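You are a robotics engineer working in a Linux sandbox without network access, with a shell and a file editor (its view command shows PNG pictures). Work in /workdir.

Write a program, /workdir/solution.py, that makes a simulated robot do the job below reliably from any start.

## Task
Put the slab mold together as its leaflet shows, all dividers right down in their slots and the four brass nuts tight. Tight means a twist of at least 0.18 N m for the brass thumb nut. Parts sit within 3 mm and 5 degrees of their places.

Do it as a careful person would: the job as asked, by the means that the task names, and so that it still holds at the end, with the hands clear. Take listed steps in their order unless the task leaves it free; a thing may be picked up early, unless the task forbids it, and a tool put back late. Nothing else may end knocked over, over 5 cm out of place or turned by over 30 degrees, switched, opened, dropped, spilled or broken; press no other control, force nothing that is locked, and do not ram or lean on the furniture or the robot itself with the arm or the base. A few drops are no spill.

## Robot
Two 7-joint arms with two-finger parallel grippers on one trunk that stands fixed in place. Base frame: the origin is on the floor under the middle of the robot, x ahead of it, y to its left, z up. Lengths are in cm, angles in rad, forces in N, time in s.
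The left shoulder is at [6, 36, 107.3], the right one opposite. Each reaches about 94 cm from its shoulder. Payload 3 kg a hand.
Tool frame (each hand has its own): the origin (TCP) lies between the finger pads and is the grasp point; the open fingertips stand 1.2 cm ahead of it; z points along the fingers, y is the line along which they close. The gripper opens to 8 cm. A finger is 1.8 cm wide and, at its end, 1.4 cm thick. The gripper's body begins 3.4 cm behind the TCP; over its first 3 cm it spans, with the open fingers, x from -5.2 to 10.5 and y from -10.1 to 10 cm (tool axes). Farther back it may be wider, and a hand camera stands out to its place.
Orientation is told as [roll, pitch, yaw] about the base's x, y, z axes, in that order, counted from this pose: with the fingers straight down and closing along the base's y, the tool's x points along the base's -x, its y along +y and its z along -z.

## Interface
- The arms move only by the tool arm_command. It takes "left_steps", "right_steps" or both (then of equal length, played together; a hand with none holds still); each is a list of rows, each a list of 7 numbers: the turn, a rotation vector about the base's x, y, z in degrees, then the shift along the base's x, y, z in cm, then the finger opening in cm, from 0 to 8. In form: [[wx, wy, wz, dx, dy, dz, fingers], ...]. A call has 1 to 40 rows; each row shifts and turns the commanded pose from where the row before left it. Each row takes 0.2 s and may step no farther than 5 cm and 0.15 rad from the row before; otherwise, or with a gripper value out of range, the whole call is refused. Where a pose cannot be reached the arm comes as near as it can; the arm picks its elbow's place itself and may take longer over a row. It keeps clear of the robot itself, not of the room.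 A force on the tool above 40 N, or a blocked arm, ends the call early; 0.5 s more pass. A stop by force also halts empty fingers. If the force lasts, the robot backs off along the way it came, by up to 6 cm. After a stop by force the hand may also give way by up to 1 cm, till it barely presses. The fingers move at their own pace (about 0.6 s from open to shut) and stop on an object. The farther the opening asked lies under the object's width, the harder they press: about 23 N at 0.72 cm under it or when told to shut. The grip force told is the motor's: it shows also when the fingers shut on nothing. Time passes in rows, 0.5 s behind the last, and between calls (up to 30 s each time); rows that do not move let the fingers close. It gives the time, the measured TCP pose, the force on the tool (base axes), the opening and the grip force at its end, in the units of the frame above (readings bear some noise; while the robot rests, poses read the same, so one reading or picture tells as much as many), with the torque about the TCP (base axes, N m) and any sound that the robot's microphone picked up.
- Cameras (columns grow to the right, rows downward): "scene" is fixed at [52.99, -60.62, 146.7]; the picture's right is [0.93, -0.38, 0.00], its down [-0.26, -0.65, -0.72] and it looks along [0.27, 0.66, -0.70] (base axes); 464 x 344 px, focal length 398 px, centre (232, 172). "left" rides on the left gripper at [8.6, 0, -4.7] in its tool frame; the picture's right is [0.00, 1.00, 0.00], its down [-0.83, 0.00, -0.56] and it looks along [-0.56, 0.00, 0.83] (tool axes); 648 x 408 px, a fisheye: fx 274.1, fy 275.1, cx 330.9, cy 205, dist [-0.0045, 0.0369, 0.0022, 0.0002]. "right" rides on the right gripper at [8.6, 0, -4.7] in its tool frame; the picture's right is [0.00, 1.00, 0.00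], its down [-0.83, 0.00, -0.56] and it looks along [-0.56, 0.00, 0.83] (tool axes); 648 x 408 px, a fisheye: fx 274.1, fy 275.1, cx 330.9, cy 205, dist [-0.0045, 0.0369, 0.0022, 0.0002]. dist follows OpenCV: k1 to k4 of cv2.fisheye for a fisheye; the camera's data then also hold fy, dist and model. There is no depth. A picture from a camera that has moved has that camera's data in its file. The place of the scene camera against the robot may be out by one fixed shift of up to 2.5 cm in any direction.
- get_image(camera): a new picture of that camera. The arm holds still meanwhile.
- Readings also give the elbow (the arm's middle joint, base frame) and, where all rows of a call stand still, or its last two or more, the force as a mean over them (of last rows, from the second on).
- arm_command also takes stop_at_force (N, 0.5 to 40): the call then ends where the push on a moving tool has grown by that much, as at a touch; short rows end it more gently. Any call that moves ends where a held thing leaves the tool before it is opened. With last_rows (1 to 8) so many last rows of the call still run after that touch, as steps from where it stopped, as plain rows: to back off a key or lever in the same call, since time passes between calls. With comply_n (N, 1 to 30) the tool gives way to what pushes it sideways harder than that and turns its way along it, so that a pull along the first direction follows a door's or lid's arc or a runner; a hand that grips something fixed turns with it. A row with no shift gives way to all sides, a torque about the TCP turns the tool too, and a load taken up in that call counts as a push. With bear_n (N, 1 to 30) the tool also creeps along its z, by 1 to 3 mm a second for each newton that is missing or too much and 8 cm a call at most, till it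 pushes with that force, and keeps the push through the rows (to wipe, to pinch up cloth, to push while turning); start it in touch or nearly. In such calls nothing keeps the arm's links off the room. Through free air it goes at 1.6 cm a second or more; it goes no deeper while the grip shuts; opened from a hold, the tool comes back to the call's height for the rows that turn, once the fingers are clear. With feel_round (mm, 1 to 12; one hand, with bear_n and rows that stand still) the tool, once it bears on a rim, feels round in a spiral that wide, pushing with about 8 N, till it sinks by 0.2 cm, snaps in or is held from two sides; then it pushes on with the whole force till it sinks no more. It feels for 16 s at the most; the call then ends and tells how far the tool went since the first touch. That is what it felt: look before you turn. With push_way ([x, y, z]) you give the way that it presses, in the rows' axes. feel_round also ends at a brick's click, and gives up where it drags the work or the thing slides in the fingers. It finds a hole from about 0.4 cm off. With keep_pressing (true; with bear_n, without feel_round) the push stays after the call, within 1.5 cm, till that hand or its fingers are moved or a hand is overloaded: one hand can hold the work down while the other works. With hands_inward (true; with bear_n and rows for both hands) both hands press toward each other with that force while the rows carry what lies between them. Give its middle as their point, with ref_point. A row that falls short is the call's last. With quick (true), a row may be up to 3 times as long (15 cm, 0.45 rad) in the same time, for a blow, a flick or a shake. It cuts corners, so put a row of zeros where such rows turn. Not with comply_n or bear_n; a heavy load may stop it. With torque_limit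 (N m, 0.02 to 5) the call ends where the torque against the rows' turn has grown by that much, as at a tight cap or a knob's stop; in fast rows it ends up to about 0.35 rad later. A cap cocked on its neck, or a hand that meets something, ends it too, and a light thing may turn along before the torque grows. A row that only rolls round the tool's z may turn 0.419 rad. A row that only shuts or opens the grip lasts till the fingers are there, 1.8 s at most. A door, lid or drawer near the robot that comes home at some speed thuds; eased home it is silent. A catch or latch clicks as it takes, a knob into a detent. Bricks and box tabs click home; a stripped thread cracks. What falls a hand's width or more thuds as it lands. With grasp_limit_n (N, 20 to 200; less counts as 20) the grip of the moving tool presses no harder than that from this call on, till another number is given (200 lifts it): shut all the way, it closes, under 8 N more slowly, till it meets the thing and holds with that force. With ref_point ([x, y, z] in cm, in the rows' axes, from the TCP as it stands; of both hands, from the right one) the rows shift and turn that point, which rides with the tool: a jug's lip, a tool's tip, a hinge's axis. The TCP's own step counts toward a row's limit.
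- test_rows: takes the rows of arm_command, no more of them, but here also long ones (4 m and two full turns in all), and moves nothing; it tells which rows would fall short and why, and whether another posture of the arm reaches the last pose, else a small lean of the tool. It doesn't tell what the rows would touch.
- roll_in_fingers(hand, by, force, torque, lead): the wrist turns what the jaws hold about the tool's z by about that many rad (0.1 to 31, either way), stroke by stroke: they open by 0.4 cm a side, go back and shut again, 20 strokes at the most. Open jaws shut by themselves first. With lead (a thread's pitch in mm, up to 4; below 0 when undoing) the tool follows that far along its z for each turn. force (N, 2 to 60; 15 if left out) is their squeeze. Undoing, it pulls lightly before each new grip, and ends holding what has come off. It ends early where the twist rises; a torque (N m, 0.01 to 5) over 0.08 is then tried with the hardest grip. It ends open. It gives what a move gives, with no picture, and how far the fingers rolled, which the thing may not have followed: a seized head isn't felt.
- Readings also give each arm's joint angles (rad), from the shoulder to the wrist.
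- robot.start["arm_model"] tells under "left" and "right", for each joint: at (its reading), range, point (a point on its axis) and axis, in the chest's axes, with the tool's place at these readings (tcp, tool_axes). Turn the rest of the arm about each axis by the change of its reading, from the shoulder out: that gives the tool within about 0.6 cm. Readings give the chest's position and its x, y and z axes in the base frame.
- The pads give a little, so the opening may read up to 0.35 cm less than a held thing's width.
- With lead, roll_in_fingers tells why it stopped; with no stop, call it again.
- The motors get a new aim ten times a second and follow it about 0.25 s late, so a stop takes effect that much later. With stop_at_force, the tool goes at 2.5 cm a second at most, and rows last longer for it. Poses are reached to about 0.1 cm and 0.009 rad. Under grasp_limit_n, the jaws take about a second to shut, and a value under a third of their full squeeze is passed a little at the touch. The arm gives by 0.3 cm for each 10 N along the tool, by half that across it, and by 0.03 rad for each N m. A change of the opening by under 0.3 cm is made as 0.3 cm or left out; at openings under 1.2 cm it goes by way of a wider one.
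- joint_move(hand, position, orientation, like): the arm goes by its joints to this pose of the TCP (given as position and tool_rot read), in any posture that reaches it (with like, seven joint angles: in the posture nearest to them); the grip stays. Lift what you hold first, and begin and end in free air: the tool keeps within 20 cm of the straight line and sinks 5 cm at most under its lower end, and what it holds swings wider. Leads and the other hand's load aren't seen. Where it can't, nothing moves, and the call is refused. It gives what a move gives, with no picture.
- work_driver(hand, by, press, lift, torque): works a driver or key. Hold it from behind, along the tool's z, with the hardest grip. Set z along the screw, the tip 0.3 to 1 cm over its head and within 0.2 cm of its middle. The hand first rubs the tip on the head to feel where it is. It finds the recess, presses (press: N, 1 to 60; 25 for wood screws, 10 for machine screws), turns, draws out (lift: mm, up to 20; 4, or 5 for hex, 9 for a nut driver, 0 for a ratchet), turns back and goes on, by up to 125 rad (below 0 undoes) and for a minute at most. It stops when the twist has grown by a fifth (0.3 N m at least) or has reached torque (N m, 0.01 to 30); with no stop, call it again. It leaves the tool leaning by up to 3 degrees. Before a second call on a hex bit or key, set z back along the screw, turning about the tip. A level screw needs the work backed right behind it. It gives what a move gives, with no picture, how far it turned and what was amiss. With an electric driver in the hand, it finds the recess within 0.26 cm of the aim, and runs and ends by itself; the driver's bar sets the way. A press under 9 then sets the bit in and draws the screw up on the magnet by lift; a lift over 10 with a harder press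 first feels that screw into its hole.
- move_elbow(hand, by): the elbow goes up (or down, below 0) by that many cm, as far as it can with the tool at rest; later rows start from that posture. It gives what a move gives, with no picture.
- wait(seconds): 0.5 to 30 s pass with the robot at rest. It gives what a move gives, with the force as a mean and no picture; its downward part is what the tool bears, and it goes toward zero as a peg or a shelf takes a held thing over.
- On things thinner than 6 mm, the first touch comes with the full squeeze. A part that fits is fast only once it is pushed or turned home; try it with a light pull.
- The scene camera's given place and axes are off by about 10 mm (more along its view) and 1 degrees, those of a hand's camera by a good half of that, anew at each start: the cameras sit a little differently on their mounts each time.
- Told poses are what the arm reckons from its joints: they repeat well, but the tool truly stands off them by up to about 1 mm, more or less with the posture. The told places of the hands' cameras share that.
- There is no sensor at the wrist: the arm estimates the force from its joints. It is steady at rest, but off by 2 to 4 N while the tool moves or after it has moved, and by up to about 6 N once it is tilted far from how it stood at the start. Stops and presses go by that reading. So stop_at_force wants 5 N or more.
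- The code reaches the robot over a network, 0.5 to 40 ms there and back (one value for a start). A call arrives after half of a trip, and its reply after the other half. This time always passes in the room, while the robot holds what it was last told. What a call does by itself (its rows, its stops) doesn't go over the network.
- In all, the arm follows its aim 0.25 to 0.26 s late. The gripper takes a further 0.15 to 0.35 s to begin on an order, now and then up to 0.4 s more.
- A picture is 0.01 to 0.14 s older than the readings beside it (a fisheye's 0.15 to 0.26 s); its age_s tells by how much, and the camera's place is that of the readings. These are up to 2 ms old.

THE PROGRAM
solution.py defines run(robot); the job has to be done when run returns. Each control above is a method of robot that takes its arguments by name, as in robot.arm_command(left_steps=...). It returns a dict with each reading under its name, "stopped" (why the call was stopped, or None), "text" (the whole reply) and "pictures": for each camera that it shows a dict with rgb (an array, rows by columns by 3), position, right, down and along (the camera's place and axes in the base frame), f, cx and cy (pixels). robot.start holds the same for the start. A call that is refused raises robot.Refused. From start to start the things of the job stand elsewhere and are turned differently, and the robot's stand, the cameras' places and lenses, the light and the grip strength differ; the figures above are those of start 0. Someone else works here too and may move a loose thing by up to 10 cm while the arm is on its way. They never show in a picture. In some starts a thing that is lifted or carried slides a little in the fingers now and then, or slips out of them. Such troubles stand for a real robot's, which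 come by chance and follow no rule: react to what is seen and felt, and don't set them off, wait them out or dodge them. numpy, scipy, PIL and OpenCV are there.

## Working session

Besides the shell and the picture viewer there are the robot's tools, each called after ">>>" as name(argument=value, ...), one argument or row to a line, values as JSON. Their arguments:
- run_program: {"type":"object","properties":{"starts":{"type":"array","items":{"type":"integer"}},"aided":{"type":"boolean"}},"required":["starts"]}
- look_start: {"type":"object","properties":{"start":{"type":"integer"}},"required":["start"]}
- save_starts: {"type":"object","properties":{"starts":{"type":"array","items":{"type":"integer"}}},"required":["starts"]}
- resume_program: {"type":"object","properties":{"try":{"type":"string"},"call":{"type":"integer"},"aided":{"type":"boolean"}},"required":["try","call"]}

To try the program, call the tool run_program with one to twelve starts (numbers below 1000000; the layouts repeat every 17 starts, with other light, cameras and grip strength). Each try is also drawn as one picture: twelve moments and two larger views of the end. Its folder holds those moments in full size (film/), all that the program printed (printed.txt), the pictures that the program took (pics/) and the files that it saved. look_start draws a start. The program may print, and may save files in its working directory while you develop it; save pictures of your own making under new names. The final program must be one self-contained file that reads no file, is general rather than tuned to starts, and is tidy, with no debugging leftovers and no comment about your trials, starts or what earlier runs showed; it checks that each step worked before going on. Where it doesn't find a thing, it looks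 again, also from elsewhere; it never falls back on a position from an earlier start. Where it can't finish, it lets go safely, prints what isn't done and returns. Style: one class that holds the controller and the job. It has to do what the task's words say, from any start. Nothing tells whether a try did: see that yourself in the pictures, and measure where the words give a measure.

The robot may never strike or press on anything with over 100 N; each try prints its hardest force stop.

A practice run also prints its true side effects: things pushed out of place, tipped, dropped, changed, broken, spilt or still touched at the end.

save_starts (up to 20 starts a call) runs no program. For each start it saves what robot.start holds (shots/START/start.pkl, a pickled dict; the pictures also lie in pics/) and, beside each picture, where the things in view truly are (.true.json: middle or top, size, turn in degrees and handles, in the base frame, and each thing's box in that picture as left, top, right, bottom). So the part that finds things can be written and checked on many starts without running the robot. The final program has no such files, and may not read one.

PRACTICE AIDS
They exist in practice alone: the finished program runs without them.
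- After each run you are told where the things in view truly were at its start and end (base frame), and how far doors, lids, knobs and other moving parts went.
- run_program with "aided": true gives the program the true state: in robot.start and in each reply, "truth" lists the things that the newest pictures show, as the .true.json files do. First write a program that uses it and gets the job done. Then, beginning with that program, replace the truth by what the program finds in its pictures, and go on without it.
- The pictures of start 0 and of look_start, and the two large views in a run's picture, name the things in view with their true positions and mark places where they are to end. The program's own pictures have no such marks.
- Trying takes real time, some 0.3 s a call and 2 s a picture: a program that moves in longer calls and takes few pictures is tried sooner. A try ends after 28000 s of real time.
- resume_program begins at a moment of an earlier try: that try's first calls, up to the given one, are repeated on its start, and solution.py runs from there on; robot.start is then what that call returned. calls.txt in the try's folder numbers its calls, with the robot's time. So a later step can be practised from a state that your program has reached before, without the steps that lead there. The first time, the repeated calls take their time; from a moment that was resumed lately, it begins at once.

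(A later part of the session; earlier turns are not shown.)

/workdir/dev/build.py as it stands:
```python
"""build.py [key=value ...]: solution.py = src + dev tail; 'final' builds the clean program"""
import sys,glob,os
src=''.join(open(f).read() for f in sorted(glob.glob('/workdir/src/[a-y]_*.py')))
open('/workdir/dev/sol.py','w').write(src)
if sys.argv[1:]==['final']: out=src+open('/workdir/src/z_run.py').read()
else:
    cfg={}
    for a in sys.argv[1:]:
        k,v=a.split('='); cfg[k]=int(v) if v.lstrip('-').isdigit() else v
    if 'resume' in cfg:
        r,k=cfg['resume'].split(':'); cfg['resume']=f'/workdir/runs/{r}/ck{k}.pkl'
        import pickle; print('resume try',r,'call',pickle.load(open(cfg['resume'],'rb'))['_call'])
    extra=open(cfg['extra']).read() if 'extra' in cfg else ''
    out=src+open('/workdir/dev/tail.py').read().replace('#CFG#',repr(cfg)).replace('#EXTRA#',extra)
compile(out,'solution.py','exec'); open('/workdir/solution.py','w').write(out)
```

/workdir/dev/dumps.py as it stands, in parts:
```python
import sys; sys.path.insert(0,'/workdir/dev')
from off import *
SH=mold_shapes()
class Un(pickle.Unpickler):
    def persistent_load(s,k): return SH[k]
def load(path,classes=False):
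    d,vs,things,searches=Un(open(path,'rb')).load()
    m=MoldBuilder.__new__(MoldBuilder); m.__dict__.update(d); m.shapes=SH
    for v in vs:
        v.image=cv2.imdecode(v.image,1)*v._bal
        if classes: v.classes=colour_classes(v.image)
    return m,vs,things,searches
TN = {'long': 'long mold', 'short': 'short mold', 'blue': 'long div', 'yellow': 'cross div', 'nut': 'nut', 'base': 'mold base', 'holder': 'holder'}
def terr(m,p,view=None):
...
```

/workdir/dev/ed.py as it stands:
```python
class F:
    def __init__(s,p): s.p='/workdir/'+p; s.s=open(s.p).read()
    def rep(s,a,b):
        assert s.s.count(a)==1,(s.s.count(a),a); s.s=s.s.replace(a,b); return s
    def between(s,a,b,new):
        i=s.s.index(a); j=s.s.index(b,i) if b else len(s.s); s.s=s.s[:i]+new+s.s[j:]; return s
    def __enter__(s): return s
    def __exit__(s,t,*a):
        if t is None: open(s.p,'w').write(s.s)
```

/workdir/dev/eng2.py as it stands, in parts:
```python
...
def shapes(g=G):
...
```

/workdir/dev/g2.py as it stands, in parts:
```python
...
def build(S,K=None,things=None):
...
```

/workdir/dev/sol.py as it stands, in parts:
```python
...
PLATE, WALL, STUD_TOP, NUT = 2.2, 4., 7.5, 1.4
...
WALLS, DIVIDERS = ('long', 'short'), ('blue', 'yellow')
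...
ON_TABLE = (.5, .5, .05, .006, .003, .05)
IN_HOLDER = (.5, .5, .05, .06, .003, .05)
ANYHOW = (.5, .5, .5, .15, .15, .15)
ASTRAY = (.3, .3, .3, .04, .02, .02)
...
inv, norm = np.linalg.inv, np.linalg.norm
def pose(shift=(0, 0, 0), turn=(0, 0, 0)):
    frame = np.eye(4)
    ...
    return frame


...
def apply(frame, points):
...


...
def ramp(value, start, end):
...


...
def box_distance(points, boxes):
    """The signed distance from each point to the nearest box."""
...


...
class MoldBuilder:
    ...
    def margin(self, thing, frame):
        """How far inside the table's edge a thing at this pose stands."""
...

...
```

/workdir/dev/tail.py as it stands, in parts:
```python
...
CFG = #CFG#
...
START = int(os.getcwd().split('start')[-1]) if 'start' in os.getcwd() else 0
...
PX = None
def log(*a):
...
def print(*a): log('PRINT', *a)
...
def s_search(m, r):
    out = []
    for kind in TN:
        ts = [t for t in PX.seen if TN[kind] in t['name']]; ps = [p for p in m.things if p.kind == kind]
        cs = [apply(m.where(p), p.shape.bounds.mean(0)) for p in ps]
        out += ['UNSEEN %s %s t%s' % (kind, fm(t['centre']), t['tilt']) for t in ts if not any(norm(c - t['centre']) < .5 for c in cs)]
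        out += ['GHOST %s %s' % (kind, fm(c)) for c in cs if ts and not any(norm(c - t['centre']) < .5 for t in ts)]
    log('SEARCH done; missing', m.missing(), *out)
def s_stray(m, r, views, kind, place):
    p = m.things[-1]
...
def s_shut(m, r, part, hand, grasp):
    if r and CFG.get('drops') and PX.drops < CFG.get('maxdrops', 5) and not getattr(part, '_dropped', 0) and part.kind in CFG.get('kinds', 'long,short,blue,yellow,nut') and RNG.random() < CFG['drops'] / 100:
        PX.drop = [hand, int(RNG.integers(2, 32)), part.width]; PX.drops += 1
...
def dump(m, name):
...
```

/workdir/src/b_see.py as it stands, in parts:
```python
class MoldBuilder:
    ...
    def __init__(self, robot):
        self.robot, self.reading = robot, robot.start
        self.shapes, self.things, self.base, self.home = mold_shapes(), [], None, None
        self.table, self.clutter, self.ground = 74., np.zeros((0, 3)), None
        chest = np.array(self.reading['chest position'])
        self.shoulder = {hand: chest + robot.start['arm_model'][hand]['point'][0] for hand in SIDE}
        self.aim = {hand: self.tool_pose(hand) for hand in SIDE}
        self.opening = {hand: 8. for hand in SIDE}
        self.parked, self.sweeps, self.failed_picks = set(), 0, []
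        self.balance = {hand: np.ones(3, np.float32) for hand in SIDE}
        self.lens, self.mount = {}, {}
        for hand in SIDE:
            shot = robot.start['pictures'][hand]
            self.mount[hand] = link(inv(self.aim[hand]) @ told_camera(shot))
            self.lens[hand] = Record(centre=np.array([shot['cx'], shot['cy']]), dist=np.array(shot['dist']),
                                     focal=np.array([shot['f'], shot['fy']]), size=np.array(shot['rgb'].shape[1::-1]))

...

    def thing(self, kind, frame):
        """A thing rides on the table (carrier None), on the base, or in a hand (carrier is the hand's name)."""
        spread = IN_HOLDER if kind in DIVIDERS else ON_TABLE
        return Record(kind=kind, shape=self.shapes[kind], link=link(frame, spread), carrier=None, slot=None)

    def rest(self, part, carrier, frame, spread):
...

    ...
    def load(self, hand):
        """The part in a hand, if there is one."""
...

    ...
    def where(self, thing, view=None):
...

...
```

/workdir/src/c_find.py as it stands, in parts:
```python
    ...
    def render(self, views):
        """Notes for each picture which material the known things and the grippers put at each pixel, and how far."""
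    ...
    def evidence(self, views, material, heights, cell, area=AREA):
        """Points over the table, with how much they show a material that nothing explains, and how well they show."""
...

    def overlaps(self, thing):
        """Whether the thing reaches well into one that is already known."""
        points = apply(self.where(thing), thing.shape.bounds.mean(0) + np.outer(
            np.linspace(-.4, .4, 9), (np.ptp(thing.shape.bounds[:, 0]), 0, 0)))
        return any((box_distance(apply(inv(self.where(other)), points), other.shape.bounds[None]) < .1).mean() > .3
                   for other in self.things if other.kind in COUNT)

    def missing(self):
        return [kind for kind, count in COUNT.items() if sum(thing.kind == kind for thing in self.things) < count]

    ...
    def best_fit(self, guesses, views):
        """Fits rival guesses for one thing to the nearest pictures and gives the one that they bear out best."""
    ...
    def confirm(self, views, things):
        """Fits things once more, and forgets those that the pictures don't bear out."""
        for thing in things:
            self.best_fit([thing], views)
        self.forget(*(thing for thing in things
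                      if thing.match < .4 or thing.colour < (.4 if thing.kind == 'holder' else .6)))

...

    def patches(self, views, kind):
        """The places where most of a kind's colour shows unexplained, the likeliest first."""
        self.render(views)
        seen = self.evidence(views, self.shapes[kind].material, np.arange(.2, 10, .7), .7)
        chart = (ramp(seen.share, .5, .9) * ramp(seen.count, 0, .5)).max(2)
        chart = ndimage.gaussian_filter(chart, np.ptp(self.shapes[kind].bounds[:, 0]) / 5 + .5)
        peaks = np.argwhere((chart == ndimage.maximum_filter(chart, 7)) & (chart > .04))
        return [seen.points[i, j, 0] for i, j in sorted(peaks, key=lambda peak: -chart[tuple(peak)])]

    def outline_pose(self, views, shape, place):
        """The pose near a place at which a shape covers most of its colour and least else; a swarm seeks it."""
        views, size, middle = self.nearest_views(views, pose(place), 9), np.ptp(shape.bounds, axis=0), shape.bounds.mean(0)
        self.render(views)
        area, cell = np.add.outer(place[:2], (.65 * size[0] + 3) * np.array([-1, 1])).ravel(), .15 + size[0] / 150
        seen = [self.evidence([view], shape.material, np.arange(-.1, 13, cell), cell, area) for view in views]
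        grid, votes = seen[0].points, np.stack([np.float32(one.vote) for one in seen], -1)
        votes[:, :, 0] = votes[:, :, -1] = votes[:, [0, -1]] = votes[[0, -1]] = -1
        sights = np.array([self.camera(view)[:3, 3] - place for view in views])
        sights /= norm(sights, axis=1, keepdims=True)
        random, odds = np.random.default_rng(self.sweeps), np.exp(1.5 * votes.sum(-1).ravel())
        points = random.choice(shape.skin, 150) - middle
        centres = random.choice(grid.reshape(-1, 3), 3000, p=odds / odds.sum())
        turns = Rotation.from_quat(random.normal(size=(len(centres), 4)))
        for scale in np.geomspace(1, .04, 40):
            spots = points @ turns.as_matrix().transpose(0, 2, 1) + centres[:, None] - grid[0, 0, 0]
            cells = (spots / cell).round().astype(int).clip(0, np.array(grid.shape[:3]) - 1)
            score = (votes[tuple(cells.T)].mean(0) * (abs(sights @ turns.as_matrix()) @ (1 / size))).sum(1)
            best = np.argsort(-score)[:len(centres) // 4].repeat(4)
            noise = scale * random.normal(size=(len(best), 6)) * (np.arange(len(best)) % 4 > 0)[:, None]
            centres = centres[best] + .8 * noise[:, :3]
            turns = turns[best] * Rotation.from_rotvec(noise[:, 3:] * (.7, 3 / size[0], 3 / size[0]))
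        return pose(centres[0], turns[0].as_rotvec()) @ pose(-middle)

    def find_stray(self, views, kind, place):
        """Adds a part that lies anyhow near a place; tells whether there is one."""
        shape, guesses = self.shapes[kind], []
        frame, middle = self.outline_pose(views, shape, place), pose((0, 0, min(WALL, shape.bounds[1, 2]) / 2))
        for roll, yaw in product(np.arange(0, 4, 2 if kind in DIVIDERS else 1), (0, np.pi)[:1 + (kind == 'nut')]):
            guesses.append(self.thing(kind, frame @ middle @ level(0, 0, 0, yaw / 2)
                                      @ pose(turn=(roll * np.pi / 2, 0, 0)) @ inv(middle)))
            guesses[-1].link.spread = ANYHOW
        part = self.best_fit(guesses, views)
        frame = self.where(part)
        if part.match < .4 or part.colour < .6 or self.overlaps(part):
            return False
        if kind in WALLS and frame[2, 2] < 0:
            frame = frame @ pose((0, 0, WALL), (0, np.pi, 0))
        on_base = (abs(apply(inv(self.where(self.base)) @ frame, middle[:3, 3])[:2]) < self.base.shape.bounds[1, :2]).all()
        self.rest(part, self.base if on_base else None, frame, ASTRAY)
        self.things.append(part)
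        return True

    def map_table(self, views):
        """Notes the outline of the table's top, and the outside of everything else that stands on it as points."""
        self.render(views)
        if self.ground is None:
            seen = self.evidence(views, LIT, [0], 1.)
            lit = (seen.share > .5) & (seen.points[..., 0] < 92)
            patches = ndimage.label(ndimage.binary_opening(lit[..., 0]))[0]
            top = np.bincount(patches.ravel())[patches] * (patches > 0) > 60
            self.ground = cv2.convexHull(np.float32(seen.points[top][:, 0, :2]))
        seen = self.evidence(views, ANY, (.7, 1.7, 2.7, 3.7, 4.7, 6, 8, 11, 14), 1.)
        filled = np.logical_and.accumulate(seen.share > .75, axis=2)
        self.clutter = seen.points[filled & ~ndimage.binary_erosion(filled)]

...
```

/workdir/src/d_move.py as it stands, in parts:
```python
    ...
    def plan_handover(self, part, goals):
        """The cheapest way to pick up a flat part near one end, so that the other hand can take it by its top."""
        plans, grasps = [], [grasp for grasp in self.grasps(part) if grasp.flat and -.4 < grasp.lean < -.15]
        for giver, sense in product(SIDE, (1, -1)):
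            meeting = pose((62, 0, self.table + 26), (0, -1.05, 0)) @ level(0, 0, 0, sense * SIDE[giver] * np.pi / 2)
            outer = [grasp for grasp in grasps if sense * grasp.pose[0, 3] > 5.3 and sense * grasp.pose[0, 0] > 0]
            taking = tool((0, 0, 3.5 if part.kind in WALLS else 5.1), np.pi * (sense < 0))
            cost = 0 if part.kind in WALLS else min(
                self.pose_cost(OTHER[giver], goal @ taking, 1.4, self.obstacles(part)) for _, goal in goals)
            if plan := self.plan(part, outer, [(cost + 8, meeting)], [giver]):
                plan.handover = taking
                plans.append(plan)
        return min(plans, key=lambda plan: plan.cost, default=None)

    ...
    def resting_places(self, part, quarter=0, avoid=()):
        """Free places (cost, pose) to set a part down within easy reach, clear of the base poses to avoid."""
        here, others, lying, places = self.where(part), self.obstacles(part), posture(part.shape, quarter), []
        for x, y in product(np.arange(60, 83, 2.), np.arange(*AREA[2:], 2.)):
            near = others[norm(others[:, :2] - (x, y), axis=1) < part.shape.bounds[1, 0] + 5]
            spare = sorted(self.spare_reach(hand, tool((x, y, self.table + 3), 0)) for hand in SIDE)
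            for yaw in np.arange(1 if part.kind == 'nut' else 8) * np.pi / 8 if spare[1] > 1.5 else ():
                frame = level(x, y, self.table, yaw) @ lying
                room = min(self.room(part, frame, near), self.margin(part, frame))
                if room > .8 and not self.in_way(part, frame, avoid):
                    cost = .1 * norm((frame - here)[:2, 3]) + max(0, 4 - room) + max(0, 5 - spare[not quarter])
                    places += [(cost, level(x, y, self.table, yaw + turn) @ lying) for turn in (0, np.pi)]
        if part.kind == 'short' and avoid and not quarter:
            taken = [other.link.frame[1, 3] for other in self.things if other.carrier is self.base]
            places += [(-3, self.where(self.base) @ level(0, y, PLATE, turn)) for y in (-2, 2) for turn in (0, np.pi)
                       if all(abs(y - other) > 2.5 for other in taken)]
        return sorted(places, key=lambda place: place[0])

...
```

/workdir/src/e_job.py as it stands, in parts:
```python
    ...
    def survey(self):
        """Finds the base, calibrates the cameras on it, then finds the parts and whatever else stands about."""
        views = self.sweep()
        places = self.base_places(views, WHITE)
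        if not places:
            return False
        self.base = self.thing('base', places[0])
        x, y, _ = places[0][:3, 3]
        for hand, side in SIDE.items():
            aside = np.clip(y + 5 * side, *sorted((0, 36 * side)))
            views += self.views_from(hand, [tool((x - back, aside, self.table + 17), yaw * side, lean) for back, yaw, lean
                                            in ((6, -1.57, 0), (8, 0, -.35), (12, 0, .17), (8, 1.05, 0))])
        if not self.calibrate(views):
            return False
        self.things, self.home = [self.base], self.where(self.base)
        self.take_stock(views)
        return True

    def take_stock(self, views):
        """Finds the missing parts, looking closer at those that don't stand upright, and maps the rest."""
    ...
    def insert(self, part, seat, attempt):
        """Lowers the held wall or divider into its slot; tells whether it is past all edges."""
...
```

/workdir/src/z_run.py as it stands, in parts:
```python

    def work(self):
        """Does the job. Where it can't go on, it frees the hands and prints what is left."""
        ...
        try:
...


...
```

```bash
cd /workdir && python - <<'E'
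import sys; sys.path.insert(0,'/workdir/dev')
from ed import F
with F('src/c_find.py') as f:
    f.between("    def patches(","    def outline_pose(",'''    def patches(self, views, kind):
        """The places where most of a kind's colour shows unexplained; the ones clear of the scenery come first."""
        self.render(views)
        seen = self.evidence(views, self.shapes[kind].material, np.arange(.2, 10, .7), .7)
        chart = (ramp(seen.share, .5, .9) * ramp(seen.count, 0, .5)).max(2)
        chart = ndimage.gaussian_filter(chart, np.ptp(self.shapes[kind].bounds[:, 0]) / 5 + .5)
        places = []
        for i, j in np.argwhere((chart == ndimage.maximum_filter(chart, 7)) & (chart > .04)):
            place = seen.points[i, j, 0]
            apart = norm(self.scenery[:, :2] - place[:2], axis=1).min(initial=9) > 1.5
            places.append((-chart[i, j] * (1 if apart else .1) * (1 if place[0] < 98 else .1), place))
        return [place for _, place in sorted(places, key=lambda place: place[0])]

''')
    f.between("    def find_stray(","    def map_table(",'''    def find_stray(self, views, kind, place):
        """Adds a part that lies anyhow near a place, trying it every way round; tells whether there is one."""
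        shape, nut = self.shapes[kind], kind == 'nut'
        middle = pose((0, 0, min(WALL, shape.bounds[1, 2]) / 2))
        turns = [(k * np.pi / 2, 0, 0) for k in range(0, 4, 1 + (kind in DIVIDERS))] + [(0, 1.57, 0), (0, -1.57, 0)] * nut
        changes = ([middle @ pose(turn=turn) @ inv(middle) for turn in turns],
                   [pose((x, 0, 0)) for x in np.arange(-3, 4) * shape.bounds[1, 0] / 14])
        for _ in range(2):
            frame = self.outline_pose(views, shape, place)
            for rivals in changes:
                part = self.best_fit([self.thing(kind, frame @ change, ANYHOW) for change in rivals], views)
                frame = self.where(part)
            if part.match > .4 and part.colour > .6 and not self.overlaps(part):
                if kind in WALLS and frame[2, 2] < 0:
                    frame = frame @ pose((0, 0, WALL), (0, np.pi, 0))
                spot = (inv(self.where(self.base)) @ frame @ middle)[:2, 3]
                self.rest(part, self.base if (abs(spot) < self.base.shape.bounds[1, :2]).all() else None, frame, ASTRAY)
                self.things.append(part)
                return True
        return False

''')
    f.rep("        random, odds = np.random.default_rng(self.sweeps), np.exp(1.5 * votes.sum(-1).ravel())\n","        random, odds = self.random, np.exp(1.5 * np.float64(votes.sum(-1)).ravel())\n")
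with F('src/b_see.py') as f:
    f.rep("    def thing(self, kind, frame):","    def thing(self, kind, frame, spread=None):")
    f.rep("        spread = IN_HOLDER if kind in DIVIDERS else ON_TABLE\n","        spread = spread or (IN_HOLDER if kind in DIVIDERS else ON_TABLE)\n")
    f.rep("        self.table, self.clutter, self.ground = 74., np.zeros((0, 3)), None\n","        self.table, self.ground, self.random = 74., None, np.random.default_rng(0)\n        self.clutter = self.scenery = np.zeros((0, 3))\n")
with F('src/e_job.py') as f:
    f.rep("        self.take_stock(views)\n        return True\n","        self.take_stock(views)\n        self.scenery = self.clutter\n        return True\n")
E
cat > dev/t_stray.py <<'E'
import sys; sys.path.insert(0,'/workdir/dev')
from dumps import *
def terr2(m,p):
    c=apply(m.where(p),p.shape.bounds.mean(0)); ts=[t for t in m._seen if TN[p.kind] in t['name']]
    t=min(ts,key=lambda t:norm(c-t['centre'])); return c-t['centre'],t['tilt'],'%.0f'%np.degrees(np.arccos(m.where(p)[2,2]))
if __name__=='__main__':
  for f in sys.argv[1:]:
    m,vs,kind,place=load(f,True); m.random=np.random.default_rng(1); t0=time.time(); bf=m.best_fit; L=[]
    def spy(*a): L.append(bf(*a)); return L[-1]
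    m.best_fit=spy; r=m.find_stray(vs,kind,place); p=L[-1]
    print(f[5:],kind,r,len(L)//2,*terr2(m,p),'m%.2f c%.2f'%(p.match,p.colour),'%.0fs'%(time.time()-t0),flush=True)
E
export OMP_NUM_THREADS=1; python dev/t_stray.py runs/017_start0/dump/0{205,409}s.pkl &  python dev/t_stray.py runs/017_start8/dump/*s.pkl; wait; python dev/build.py stop=9 drops=50 maxdrops=3 real=2400 seed=1
```

```text
017_start8/dump/0284s.pkl long True 1 [-0.08  0.12 -0.02] 131 50 m0.78 c1.00 9s
017_start0/dump/0205s.pkl long True 1 [-0.07 -0.03 -0.  ] 90 89 m0.84 c1.00 10s
017_start8/dump/0309s.pkl short True 1 [-0.08  0.13 -0.02] 90 89 m0.96 c1.00 7s
017_start0/dump/0409s.pkl long True 1 [-0.14  0.05  0.01] 90 90 m0.87 c1.00 9s
```

```bash
cd /workdir && python dev/build.py stop=2 drops=100 maxdrops=2 real=900 && cat > dev/lg.sh <<'E'
#!/bin/bash
# lg.sh RUN_startS [from-call] : compact log
awk -v f=${2:-0} '$1>=f' /workdir/runs/$1/log.txt | grep -v "measure True\|found missing \[\]\|lined up True\|lowered\|rolled\|heard" | cut -c1-${W:-200}
E
chmod +x dev/lg.sh
```

```text
(no output)
```

>>> run_program(
  starts=[0,8],
  aided=true,
)

```text
start 0: the program ran to its end; ended at 915 s after 640 calls; force stops 0; side effects: none; picture: runs/018_start0/film.png
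truly, at the start (base frame, cm): long mold wall middle [83.0, 24.2, 76.0], turned 3.0 degrees; short mold wall middle [63.7, -2.0, 76.0], turned 125.0 degrees; long divider middle [71.7, -11.4, 77.5], turned -3.0 degrees; long mold wall middle [81.7, 28.8, 76.0], turned -2.0 degrees; short mold wall middle [63.9, 18.7, 76.0], turned -67.0 degrees; long divider middle [71.5, -14.7, 77.5], turned -3.0 degrees; cross divider middle [71.3, -18.0, 77.5], turned -3.0 degrees; cross divider middle [71.1, -21.3, 77.5], turned -3.0 degrees; cross divider middle [70.9, -24.5, 77.5], turned -3.0 degrees; cross divider middle [70.7, -27.8, 77.5], turned -3.0 degrees; brass thumb nut middle [72.1, 40.1, 74.7], turned 162.0 degrees; brass thumb nut middle [65.7, 29.4, 74.7], turned 2.0 degrees; brass thumb nut middle [77.1, 35.8, 74.7], turned -150.0 degrees; brass thumb nut middle [85.8, 33.9, 74.7], turned 105.0 degrees; divider holder middle [71.2, -19.6, 74.9], turned -93.0 degrees; purple soap wedge middle [65.1, 45.8, 76.2], turned -179.0 degrees
truly, at the end (base frame, cm): long mold wall middle [83.0, 24.2, 76.0], turned 3.0 degrees; short mold wall middle [63.7, -2.0, 76.0], turned 125.0 degrees; long divider middle [71.7, -11.4, 77.5], turned -3.0 degrees; long mold wall middle [73.5, 11.1, 77.1], turned 30.0 degrees; short mold wall middle [63.9, 18.7, 76.0], turned -67.0 degrees; long divider middle [71.5, -14.7, 77.5], turned -3.0 degrees; cross divider middle [71.3, -18.0, 77.5], turned -3.0 degrees; cross divider middle [71.1, -21.3, 77.5], turned -3.0 degrees; cross divider middle [70.9, -24.5, 77.5], turned -3.0 degrees; cross divider middle [70.7, -27.8, 77.5], turned -3.0 degrees; brass thumb nut middle [72.1, 40.1, 74.7], turned 162.0 degrees; brass thumb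 nut middle [65.7, 29.4, 74.7], turned 2.0 degrees; brass thumb nut middle [77.1, 35.8, 74.7], turned -150.0 degrees; brass thumb nut middle [85.8, 33.9, 74.7], turned 105.0 degrees; slab mold base middle [80.0, 6.8, 77.7], turned -90.0 degrees; slab mold leaflet middle [105.1, -3.3, 87.3], turned -79.0 degrees
long wall 1 RuntimeError('the way to a long wall is blocked') real 633

start 8: the program ran to its end; ended at 636 s after 394 calls; force stops 0; side effects: none; picture: runs/018_start8/film.png
truly, at the start (base frame, cm): long mold wall middle [87.5, 25.7, 76.0], turned 1.0 degrees; short mold wall middle [67.3, -6.0, 76.0], turned 103.0 degrees; long divider middle [82.3, -9.3, 77.5], turned -1.0 degrees; long mold wall middle [81.1, 30.8, 76.0], turned 2.0 degrees; short mold wall middle [64.5, 14.4, 76.0], turned -135.0 degrees; long divider middle [82.3, -12.6, 77.5], turned -1.0 degrees; cross divider middle [82.2, -15.9, 77.5], turned -1.0 degrees; cross divider middle [82.2, -19.2, 77.5], turned -1.0 degrees; cross divider middle [82.1, -22.5, 77.5], turned -1.0 degrees; cross divider middle [82.1, -25.8, 77.5], turned -1.0 degrees; brass thumb nut middle [66.5, 39.0, 74.7], turned -163.0 degrees; brass thumb nut middle [63.0, 23.2, 74.7], turned 125.0 degrees; brass thumb nut middle [76.7, 39.5, 74.7], turned -11.0 degrees; brass thumb nut middle [90.9, 42.8, 74.7], turned -115.0 degrees; purple soap wedge middle [65.1, 45.8, 76.2], turned -179.0 degrees; divider holder middle [82.2, -17.5, 74.9], turned -91.0 degrees
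truly, at the end (base frame, cm): long mold wall middle [59.5, 6.9, 78.2], turned 90.0 degrees; short mold wall middle [66.2, -14.0, 76.0], turned 90.0 degrees; long divider middle [82.3, -9.3, 77.5], turned -1.0 degrees; long mold wall middle [81.0, 33.8, 74.9], turned -8.0 degrees; short mold wall middle [64.4, 6.9, 78.2], turned -90.0 degrees; long divider middle [82.3, -12.6, 77.5], turned -1.0 degrees; cross divider middle [82.2, -15.9, 77.5], turned -1.0 degrees; cross divider middle [82.2, -19.2, 77.5], turned -1.0 degrees; cross divider middle [82.1, -22.5, 77.5], turned -1.0 degrees; cross divider middle [82.1, -25.8, 77.5], turned -1.0 degrees; brass thumb nut middle [66.5, 39.0, 74.7], turned -163.0 degrees; brass thumb nut middle [63.0, 23.2, 74.7], turned 125.0 degrees; brass thumb nut middle [76.7, 39.5, 74.7], turned -11.0 degrees; brass thumb nut middle [90.9, 42.8, 74.7], turned -115.0 degrees; slab mold base middle [66.4, 6.8, 77.7], turned -90.0 degrees; divider holder middle [82.2, -17.5, 74.9], turned -91.0 degrees
long wall 2 real 463
```

```bash
cd /workdir && W=260 dev/lg.sh 018_start0 110 | head -24; grep -A6 "approach long left cost 1[0-9]" runs/018_start0/log.txt | head -9 | cut -c1-250
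```

```text
115 170s grip left 0.0 1.78 23.5 z 3.58
122 180s DEVDROP at [71.39, 13.86, 89.38]
122 180s PRINT Trying again: a long wall slipped out of the fingers
123 182s grip left 2.7 2.7 0.0 z 15.48
180 246s SEARCH done; missing [] UNSEEN long [73.10 11.20 77.10] t90 GHOST long [73.62 10.25 76.02]
180 246s approach long left cost 3.1 open 2.7 at [73.61 10.26 77.52]
189 273s PRINT Trying again: the way to a long wall is blocked
276 391s STRAY True long [69.40 8.90] m0.91 c0.98 B [73.13 11.24 77.12]  E[-0.07 0.04 0.02] y-0.3 t90/89
276 391s SEARCH done; missing []
276 391s approach long left cost 13.2 open 4.9 off6 lean-10 q3 HANDOVER at [68.27 8.47 77.68]
289 422s grip left 0.0 4.0 22.9 z 3.74
292 428s DEVDROP at [68.3, 8.41, 89.41]
292 428s PRINT Trying again: a long wall slipped out of the fingers
293 431s grip left 4.9 4.88 0.1 z 15.51
353 496s SEARCH done; missing [] UNSEEN long [73.10 11.20 77.10] t90 GHOST long [72.51 12.15 76.04]
353 496s approach long left cost 4.5 open 2.7 at [72.51 12.15 77.54]
362 529s PRINT Trying again: the way to a long wall is blocked
421 597s SEARCH done; missing [] UNSEEN long [73.20 11.20 77.10] t90 GHOST long [72.57 12.13 76.03]
421 597s approach long left cost 4.9 open 2.3 off-2 lean-5 at [74.15 13.05 77.52]
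430 622s PRINT Trying again: the way to a long wall is blocked
492 690s SEARCH done; missing [] UNSEEN long [73.30 11.20 77.10] t90 GHOST long [73.77 10.23 76.01]
492 690s approach long left cost 3.0 open 2.7 at [73.77 10.22 77.51]
501 729s PRINT Trying again: the way to a long wall is blocked
563 797s SEARCH done; missing [] UNSEEN long [73.40 11.10 77.10] t90 GHOST long [73.86 10.17 76.00]
276 391s approach long left cost 13.2 open 4.9 off6 lean-10 q3 HANDOVER at [68.27 8.47 77.68]
282 413s   measure True long[B] m0.97 n658 [6.14 7.77 3.11 -52.63 -90.37 90.57] E[-0.06 0.02 -0.07] y-0.4 t90/90
287 419s   measure True long[B] m0.84 n429 [6.14 7.75 3.17 -52.67 -90.48 90.55] E[-0.04 0.02 -0.02] y-0.3 t90/90
289 422s grip left 0.0 4.0 22.9 z 3.74
291 426s TEXT heard: thud
292 428s DEVDROP at [68.3, 8.41, 89.41]
292 428s PRINT Trying again: a long wall slipped out of the fingers
```

```bash
cd /workdir && grep "found missing" runs/018_start0/log.txt | awk '{print $NF}' | tr '\n' ' '; python - <<'E'
import sys; sys.path.insert(0,'/workdir/dev')
from ed import F
with F('src/c_find.py') as f:
    f.between("    def overlaps(","    def missing(",'''    def overlaps(self, thing):
        """Whether the thing reaches well into the base or into a part that is already known."""
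        points = apply(self.where(thing), thing.shape.bounds.mean(0) * (1, 1, .6) + np.outer(
            np.linspace(-.4, .4, 9), (np.ptp(thing.shape.bounds[:, 0]), 0, 0)))
        return any((box_distance(apply(inv(self.where(other)), points), other.shape.boxes if other.kind != 'nut'
                                 else other.shape.bounds[None]) < .1).mean() > .3
                   for other in self.things if other.kind != 'holder')

''')
    f.rep('''                      if thing.match < .4 or thing.colour < (.4 if thing.kind == 'holder' else .6)))''',
'''                      if thing.match < (.4 if thing.kind in ('nut', 'holder') else .6)
                      or thing.colour < (.4 if thing.kind == 'holder' else .6)))''')
with F('dev/tail.py') as f:
    f.rep("    log('SEARCH done; missing', m.missing(), *out)\n","    log('SEARCH done; missing', m.missing(), *out); m._call = PX.n; dump(m, 'cks%d.pkl' % PX.n)\n")
    f.rep("not getattr(part, '_dropped', 0) and","abs(grasp[2, 1]) < .5 and")
E
python - <<'E'
import sys; sys.path.insert(0,'/workdir/dev')
from dumps import *
m,vs,kind,place=load('/workdir/runs/018_start0/dump/0276s.pkl',True)
print(m.find_stray(vs,kind,place)); m.map_table(vs); m._call=276
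pickle.dump({k:v for k,v in m.__dict__.items() if k!='reading'},open('/workdir/runs/018_start0/cks276.pkl','wb'))
E
python dev/build.py stop=1 resume=018_start0:s276
```

```text
h(71,-20)54 l(74,10)41 l(72,13)91 l(73,12)40 l(73,12)42 l(74,10)42 l(74,10)45 l(74,10)42 True
resume try 018_start0 call 276
```

>>> resume_program(
  try="018_start0",
  call=276,
  aided=true,
)

```text
start 0: the program ran to its end; ended at 542 s after 101 calls; force stops 0; side effects: none; picture: runs/019_start0/film.png
truly, at the start (base frame, cm): long mold wall middle [83.0, 24.2, 76.0], turned 3.0 degrees; short mold wall middle [63.7, -2.0, 76.0], turned 125.0 degrees; long divider middle [71.7, -11.4, 77.5], turned -3.0 degrees; long mold wall middle [81.7, 28.8, 76.0], turned -2.0 degrees; short mold wall middle [63.9, 18.7, 76.0], turned -67.0 degrees; long divider middle [71.5, -14.7, 77.5], turned -3.0 degrees; cross divider middle [71.3, -18.0, 77.5], turned -3.0 degrees; cross divider middle [71.1, -21.3, 77.5], turned -3.0 degrees; cross divider middle [70.9, -24.5, 77.5], turned -3.0 degrees; cross divider middle [70.7, -27.8, 77.5], turned -3.0 degrees; brass thumb nut middle [72.1, 40.1, 74.7], turned 162.0 degrees; brass thumb nut middle [65.7, 29.4, 74.7], turned 2.0 degrees; brass thumb nut middle [77.1, 35.8, 74.7], turned -150.0 degrees; brass thumb nut middle [85.8, 33.9, 74.7], turned 105.0 degrees; divider holder middle [71.2, -19.6, 74.9], turned -93.0 degrees; purple soap wedge middle [65.1, 45.8, 76.2], turned -179.0 degrees
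truly, at the end (base frame, cm): long mold wall middle [73.0, 6.8, 78.2], turned 90.0 degrees; short mold wall middle [63.7, -2.0, 76.0], turned 125.0 degrees; long divider middle [71.7, -11.4, 77.5], turned -3.0 degrees; long mold wall middle [59.9, -16.0, 76.0], turned -90.0 degrees; short mold wall middle [63.9, 18.7, 76.0], turned -67.0 degrees; long divider middle [71.5, -14.7, 77.5], turned -3.0 degrees; cross divider middle [71.3, -18.0, 77.5], turned -3.0 degrees; cross divider middle [71.1, -21.3, 77.5], turned -3.0 degrees; cross divider middle [70.9, -24.5, 77.5], turned -3.0 degrees; cross divider middle [70.7, -27.8, 77.5], turned -3.0 degrees; brass thumb nut middle [65.7, 29.4, 74.7], turned 2.0 degrees; brass thumb nut middle [85.8, 33.9, 74.7], turned 105.0 degrees; slab mold base middle [80.0, 6.8, 77.7], turned -90.0 degrees; divider holder middle [71.2, -19.6, 74.9], turned -93.0 degrees; slab mold leaflet middle [105.1, -3.3, 87.3], turned -79.0 degrees; purple soap wedge middle [65.1, 45.8, 76.2], turned -179.0 degrees
drawing the base near real 120
```

```bash
cd /workdir && head -32 runs/019_start0/log.txt | cut -c1-210; ls runs/019_start0/fit runs/019_start0/pics | tr '\n' ' '
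```

```text
276 0s === STEP 0 long wall 1
276 0s approach long left cost 13.2 open 4.9 off6 lean-10 q3 HANDOVER at [68.27 8.47 77.68]
282 397s   measure True long[B] m0.97 n659 [6.10 7.78 3.13 -52.65 -90.48 90.49] E[-0.07 -0.02 -0.06] y-0.4 t90/90
287 404s   measure True long[B] m0.88 n424 [6.13 7.76 3.16 -52.67 -90.52 90.49] E[-0.05 0.01 -0.02] y-0.3 t90/90
289 407s grip left 0.0 4.0 22.6 z 3.68
293 411s   measure True long[left] m0.86 n381 [0.01 0.01 0.01 0.25 -0.20 0.20] E[0.04 -0.04 -0.04] y-0.4 t90/90
293 411s HANDOVER
298 419s   measure True long[left] m0.81 n397 [-0.02 0.03 0.03 -0.10 -0.47 0.30] E[0.09 0.13 -0.03] y0.3 t120/61
302 427s   measure True long[left] m0.90 n277 [-0.16 -0.09 0.12 0.94 -0.34 0.27] E[-0.07 -0.03 -0.03] y0.1 t120/59
304 432s grip right 0.0 1.78 22.9 z 27.82
305 434s grip left 5.5 5.49 0.0 z 27.41
310 441s   measure True long[right] m0.62 n109 [-0.00 -0.04 0.12 -0.04 0.00 0.24] E[0.01 0.02 0.02] y0.1 t120/59
310 441s HANDED OVER
310 441s set down long [60.00 -16.00 73.90]
316 456s grip right 2.8 2.77 0.3 z 3.72
316 456s approach long left cost 2.0 open 2.7 lean5 at [82.92 24.20 77.52]
325 475s   measure True long[T] m0.95 n435 [82.97 24.30 74.01 0.10 0.12 2.66] E[-0.03 0.10 0.01] y-0.3 t0/0
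330 481s   measure True long[T] m0.70 n263 [82.94 24.23 74.05 0.22 0.34 2.60] E[-0.05 0.03 0.05] y-0.4 t0/0
332 484s grip left 0.0 1.78 23.3 z 3.68
336 489s   measure True long[left] m0.74 n203 [0.19 -0.01 0.02 0.00 0.08 0.15] E[0.10 0.06 0.11] y-0.5 t0/0
345 500s   measure True base[T] m0.82 n684 [79.95 6.92 73.89 0.14 -0.12 90.17] E[-0.05 0.11 -0.06] y0.2 t0/0
347 502s   measure True long[left] m0.70 n208 [0.20 0.01 0.03 0.02 -0.31 0.02] E[0.07 0.11 0.08] y0.2 t0/0
367 520s   lined up True [0.03 -0.03 0.03 0.03 -0.02 0.08]
368 527s   lowered False [-0.02 -0.07 0.38 -0.02 -0.05 0.30] h -0.21 F [-3.4, -1.6, 0.0]
368 527s INSERT long True 0 [-0.02 -0.07 0.18 -0.02 -0.05 0.10]
369 530s grip left 2.7 2.77 0.0 z 5.86
373 538s PRESS long True 0.11 F [-0.2, -0.7, 1.5]
377 542s   measure True long[B] m0.77 n244 [-0.10 7.04 2.24 0.35 0.10 -0.07] E[-0.07 -0.00 -0.04] y-0.1 t0/0
377 542s === STEP 1 drawing the base near
377 542s end drawing the base near
runs/019_start0/fit: 282_left.jpg 287_left.jpg 293_left.jpg 298_left.jpg 302_right.jpg 310_right.jpg 325_left.jpg 330_left.jpg 336_left.jpg 341_left.jpg 344_left.jpg 347_left.jpg 377_left.jpg  runs/019_start0/pics: 311_left.json 311_left.png 317_left.json 317_left.png 322_left.json 322_left.png 329_left.json 329_left.png 334_left.json 334_left.png 338_right.json 338_right.png 347_right.json 347_right.png 363_left.json 363_left.png 369_left.json 369_left.png 375_left.json 375_left.png 380_left.json 380_left.png 383_left.json 383_left.png 386_left.json 386_left.png 418_left.json 418_left.png 
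```

```bash
cd /workdir && python - <<'E'
import sys; sys.path.insert(0,'/workdir/dev')
from ed import F
with F('src/d_move.py') as f:
    f.rep("pose((62, 0, self.table + 26), (0, -1.05, 0))","pose((68, 0, self.table + 20), (0, -1.15, 0))")
    f.rep("self.margin(part, frame))\n","self.margin(part, frame) - 1.5)\n")
with F('dev/tail.py') as f:
    f.rep("part.kind in CFG.get('kinds', 'long,short,blue,yellow,nut') and","part.kind in CFG.get('kinds', 'long,short,blue,yellow,nut').split('/')[START % len(CFG.get('kinds', '').split('/'))] and")
E
python dev/build.py drops=50 maxdrops=4 kinds=blue,yellow,nut/yellow,nut/short,blue,nut real=4200 seed=2
```

```text
(no output)
```

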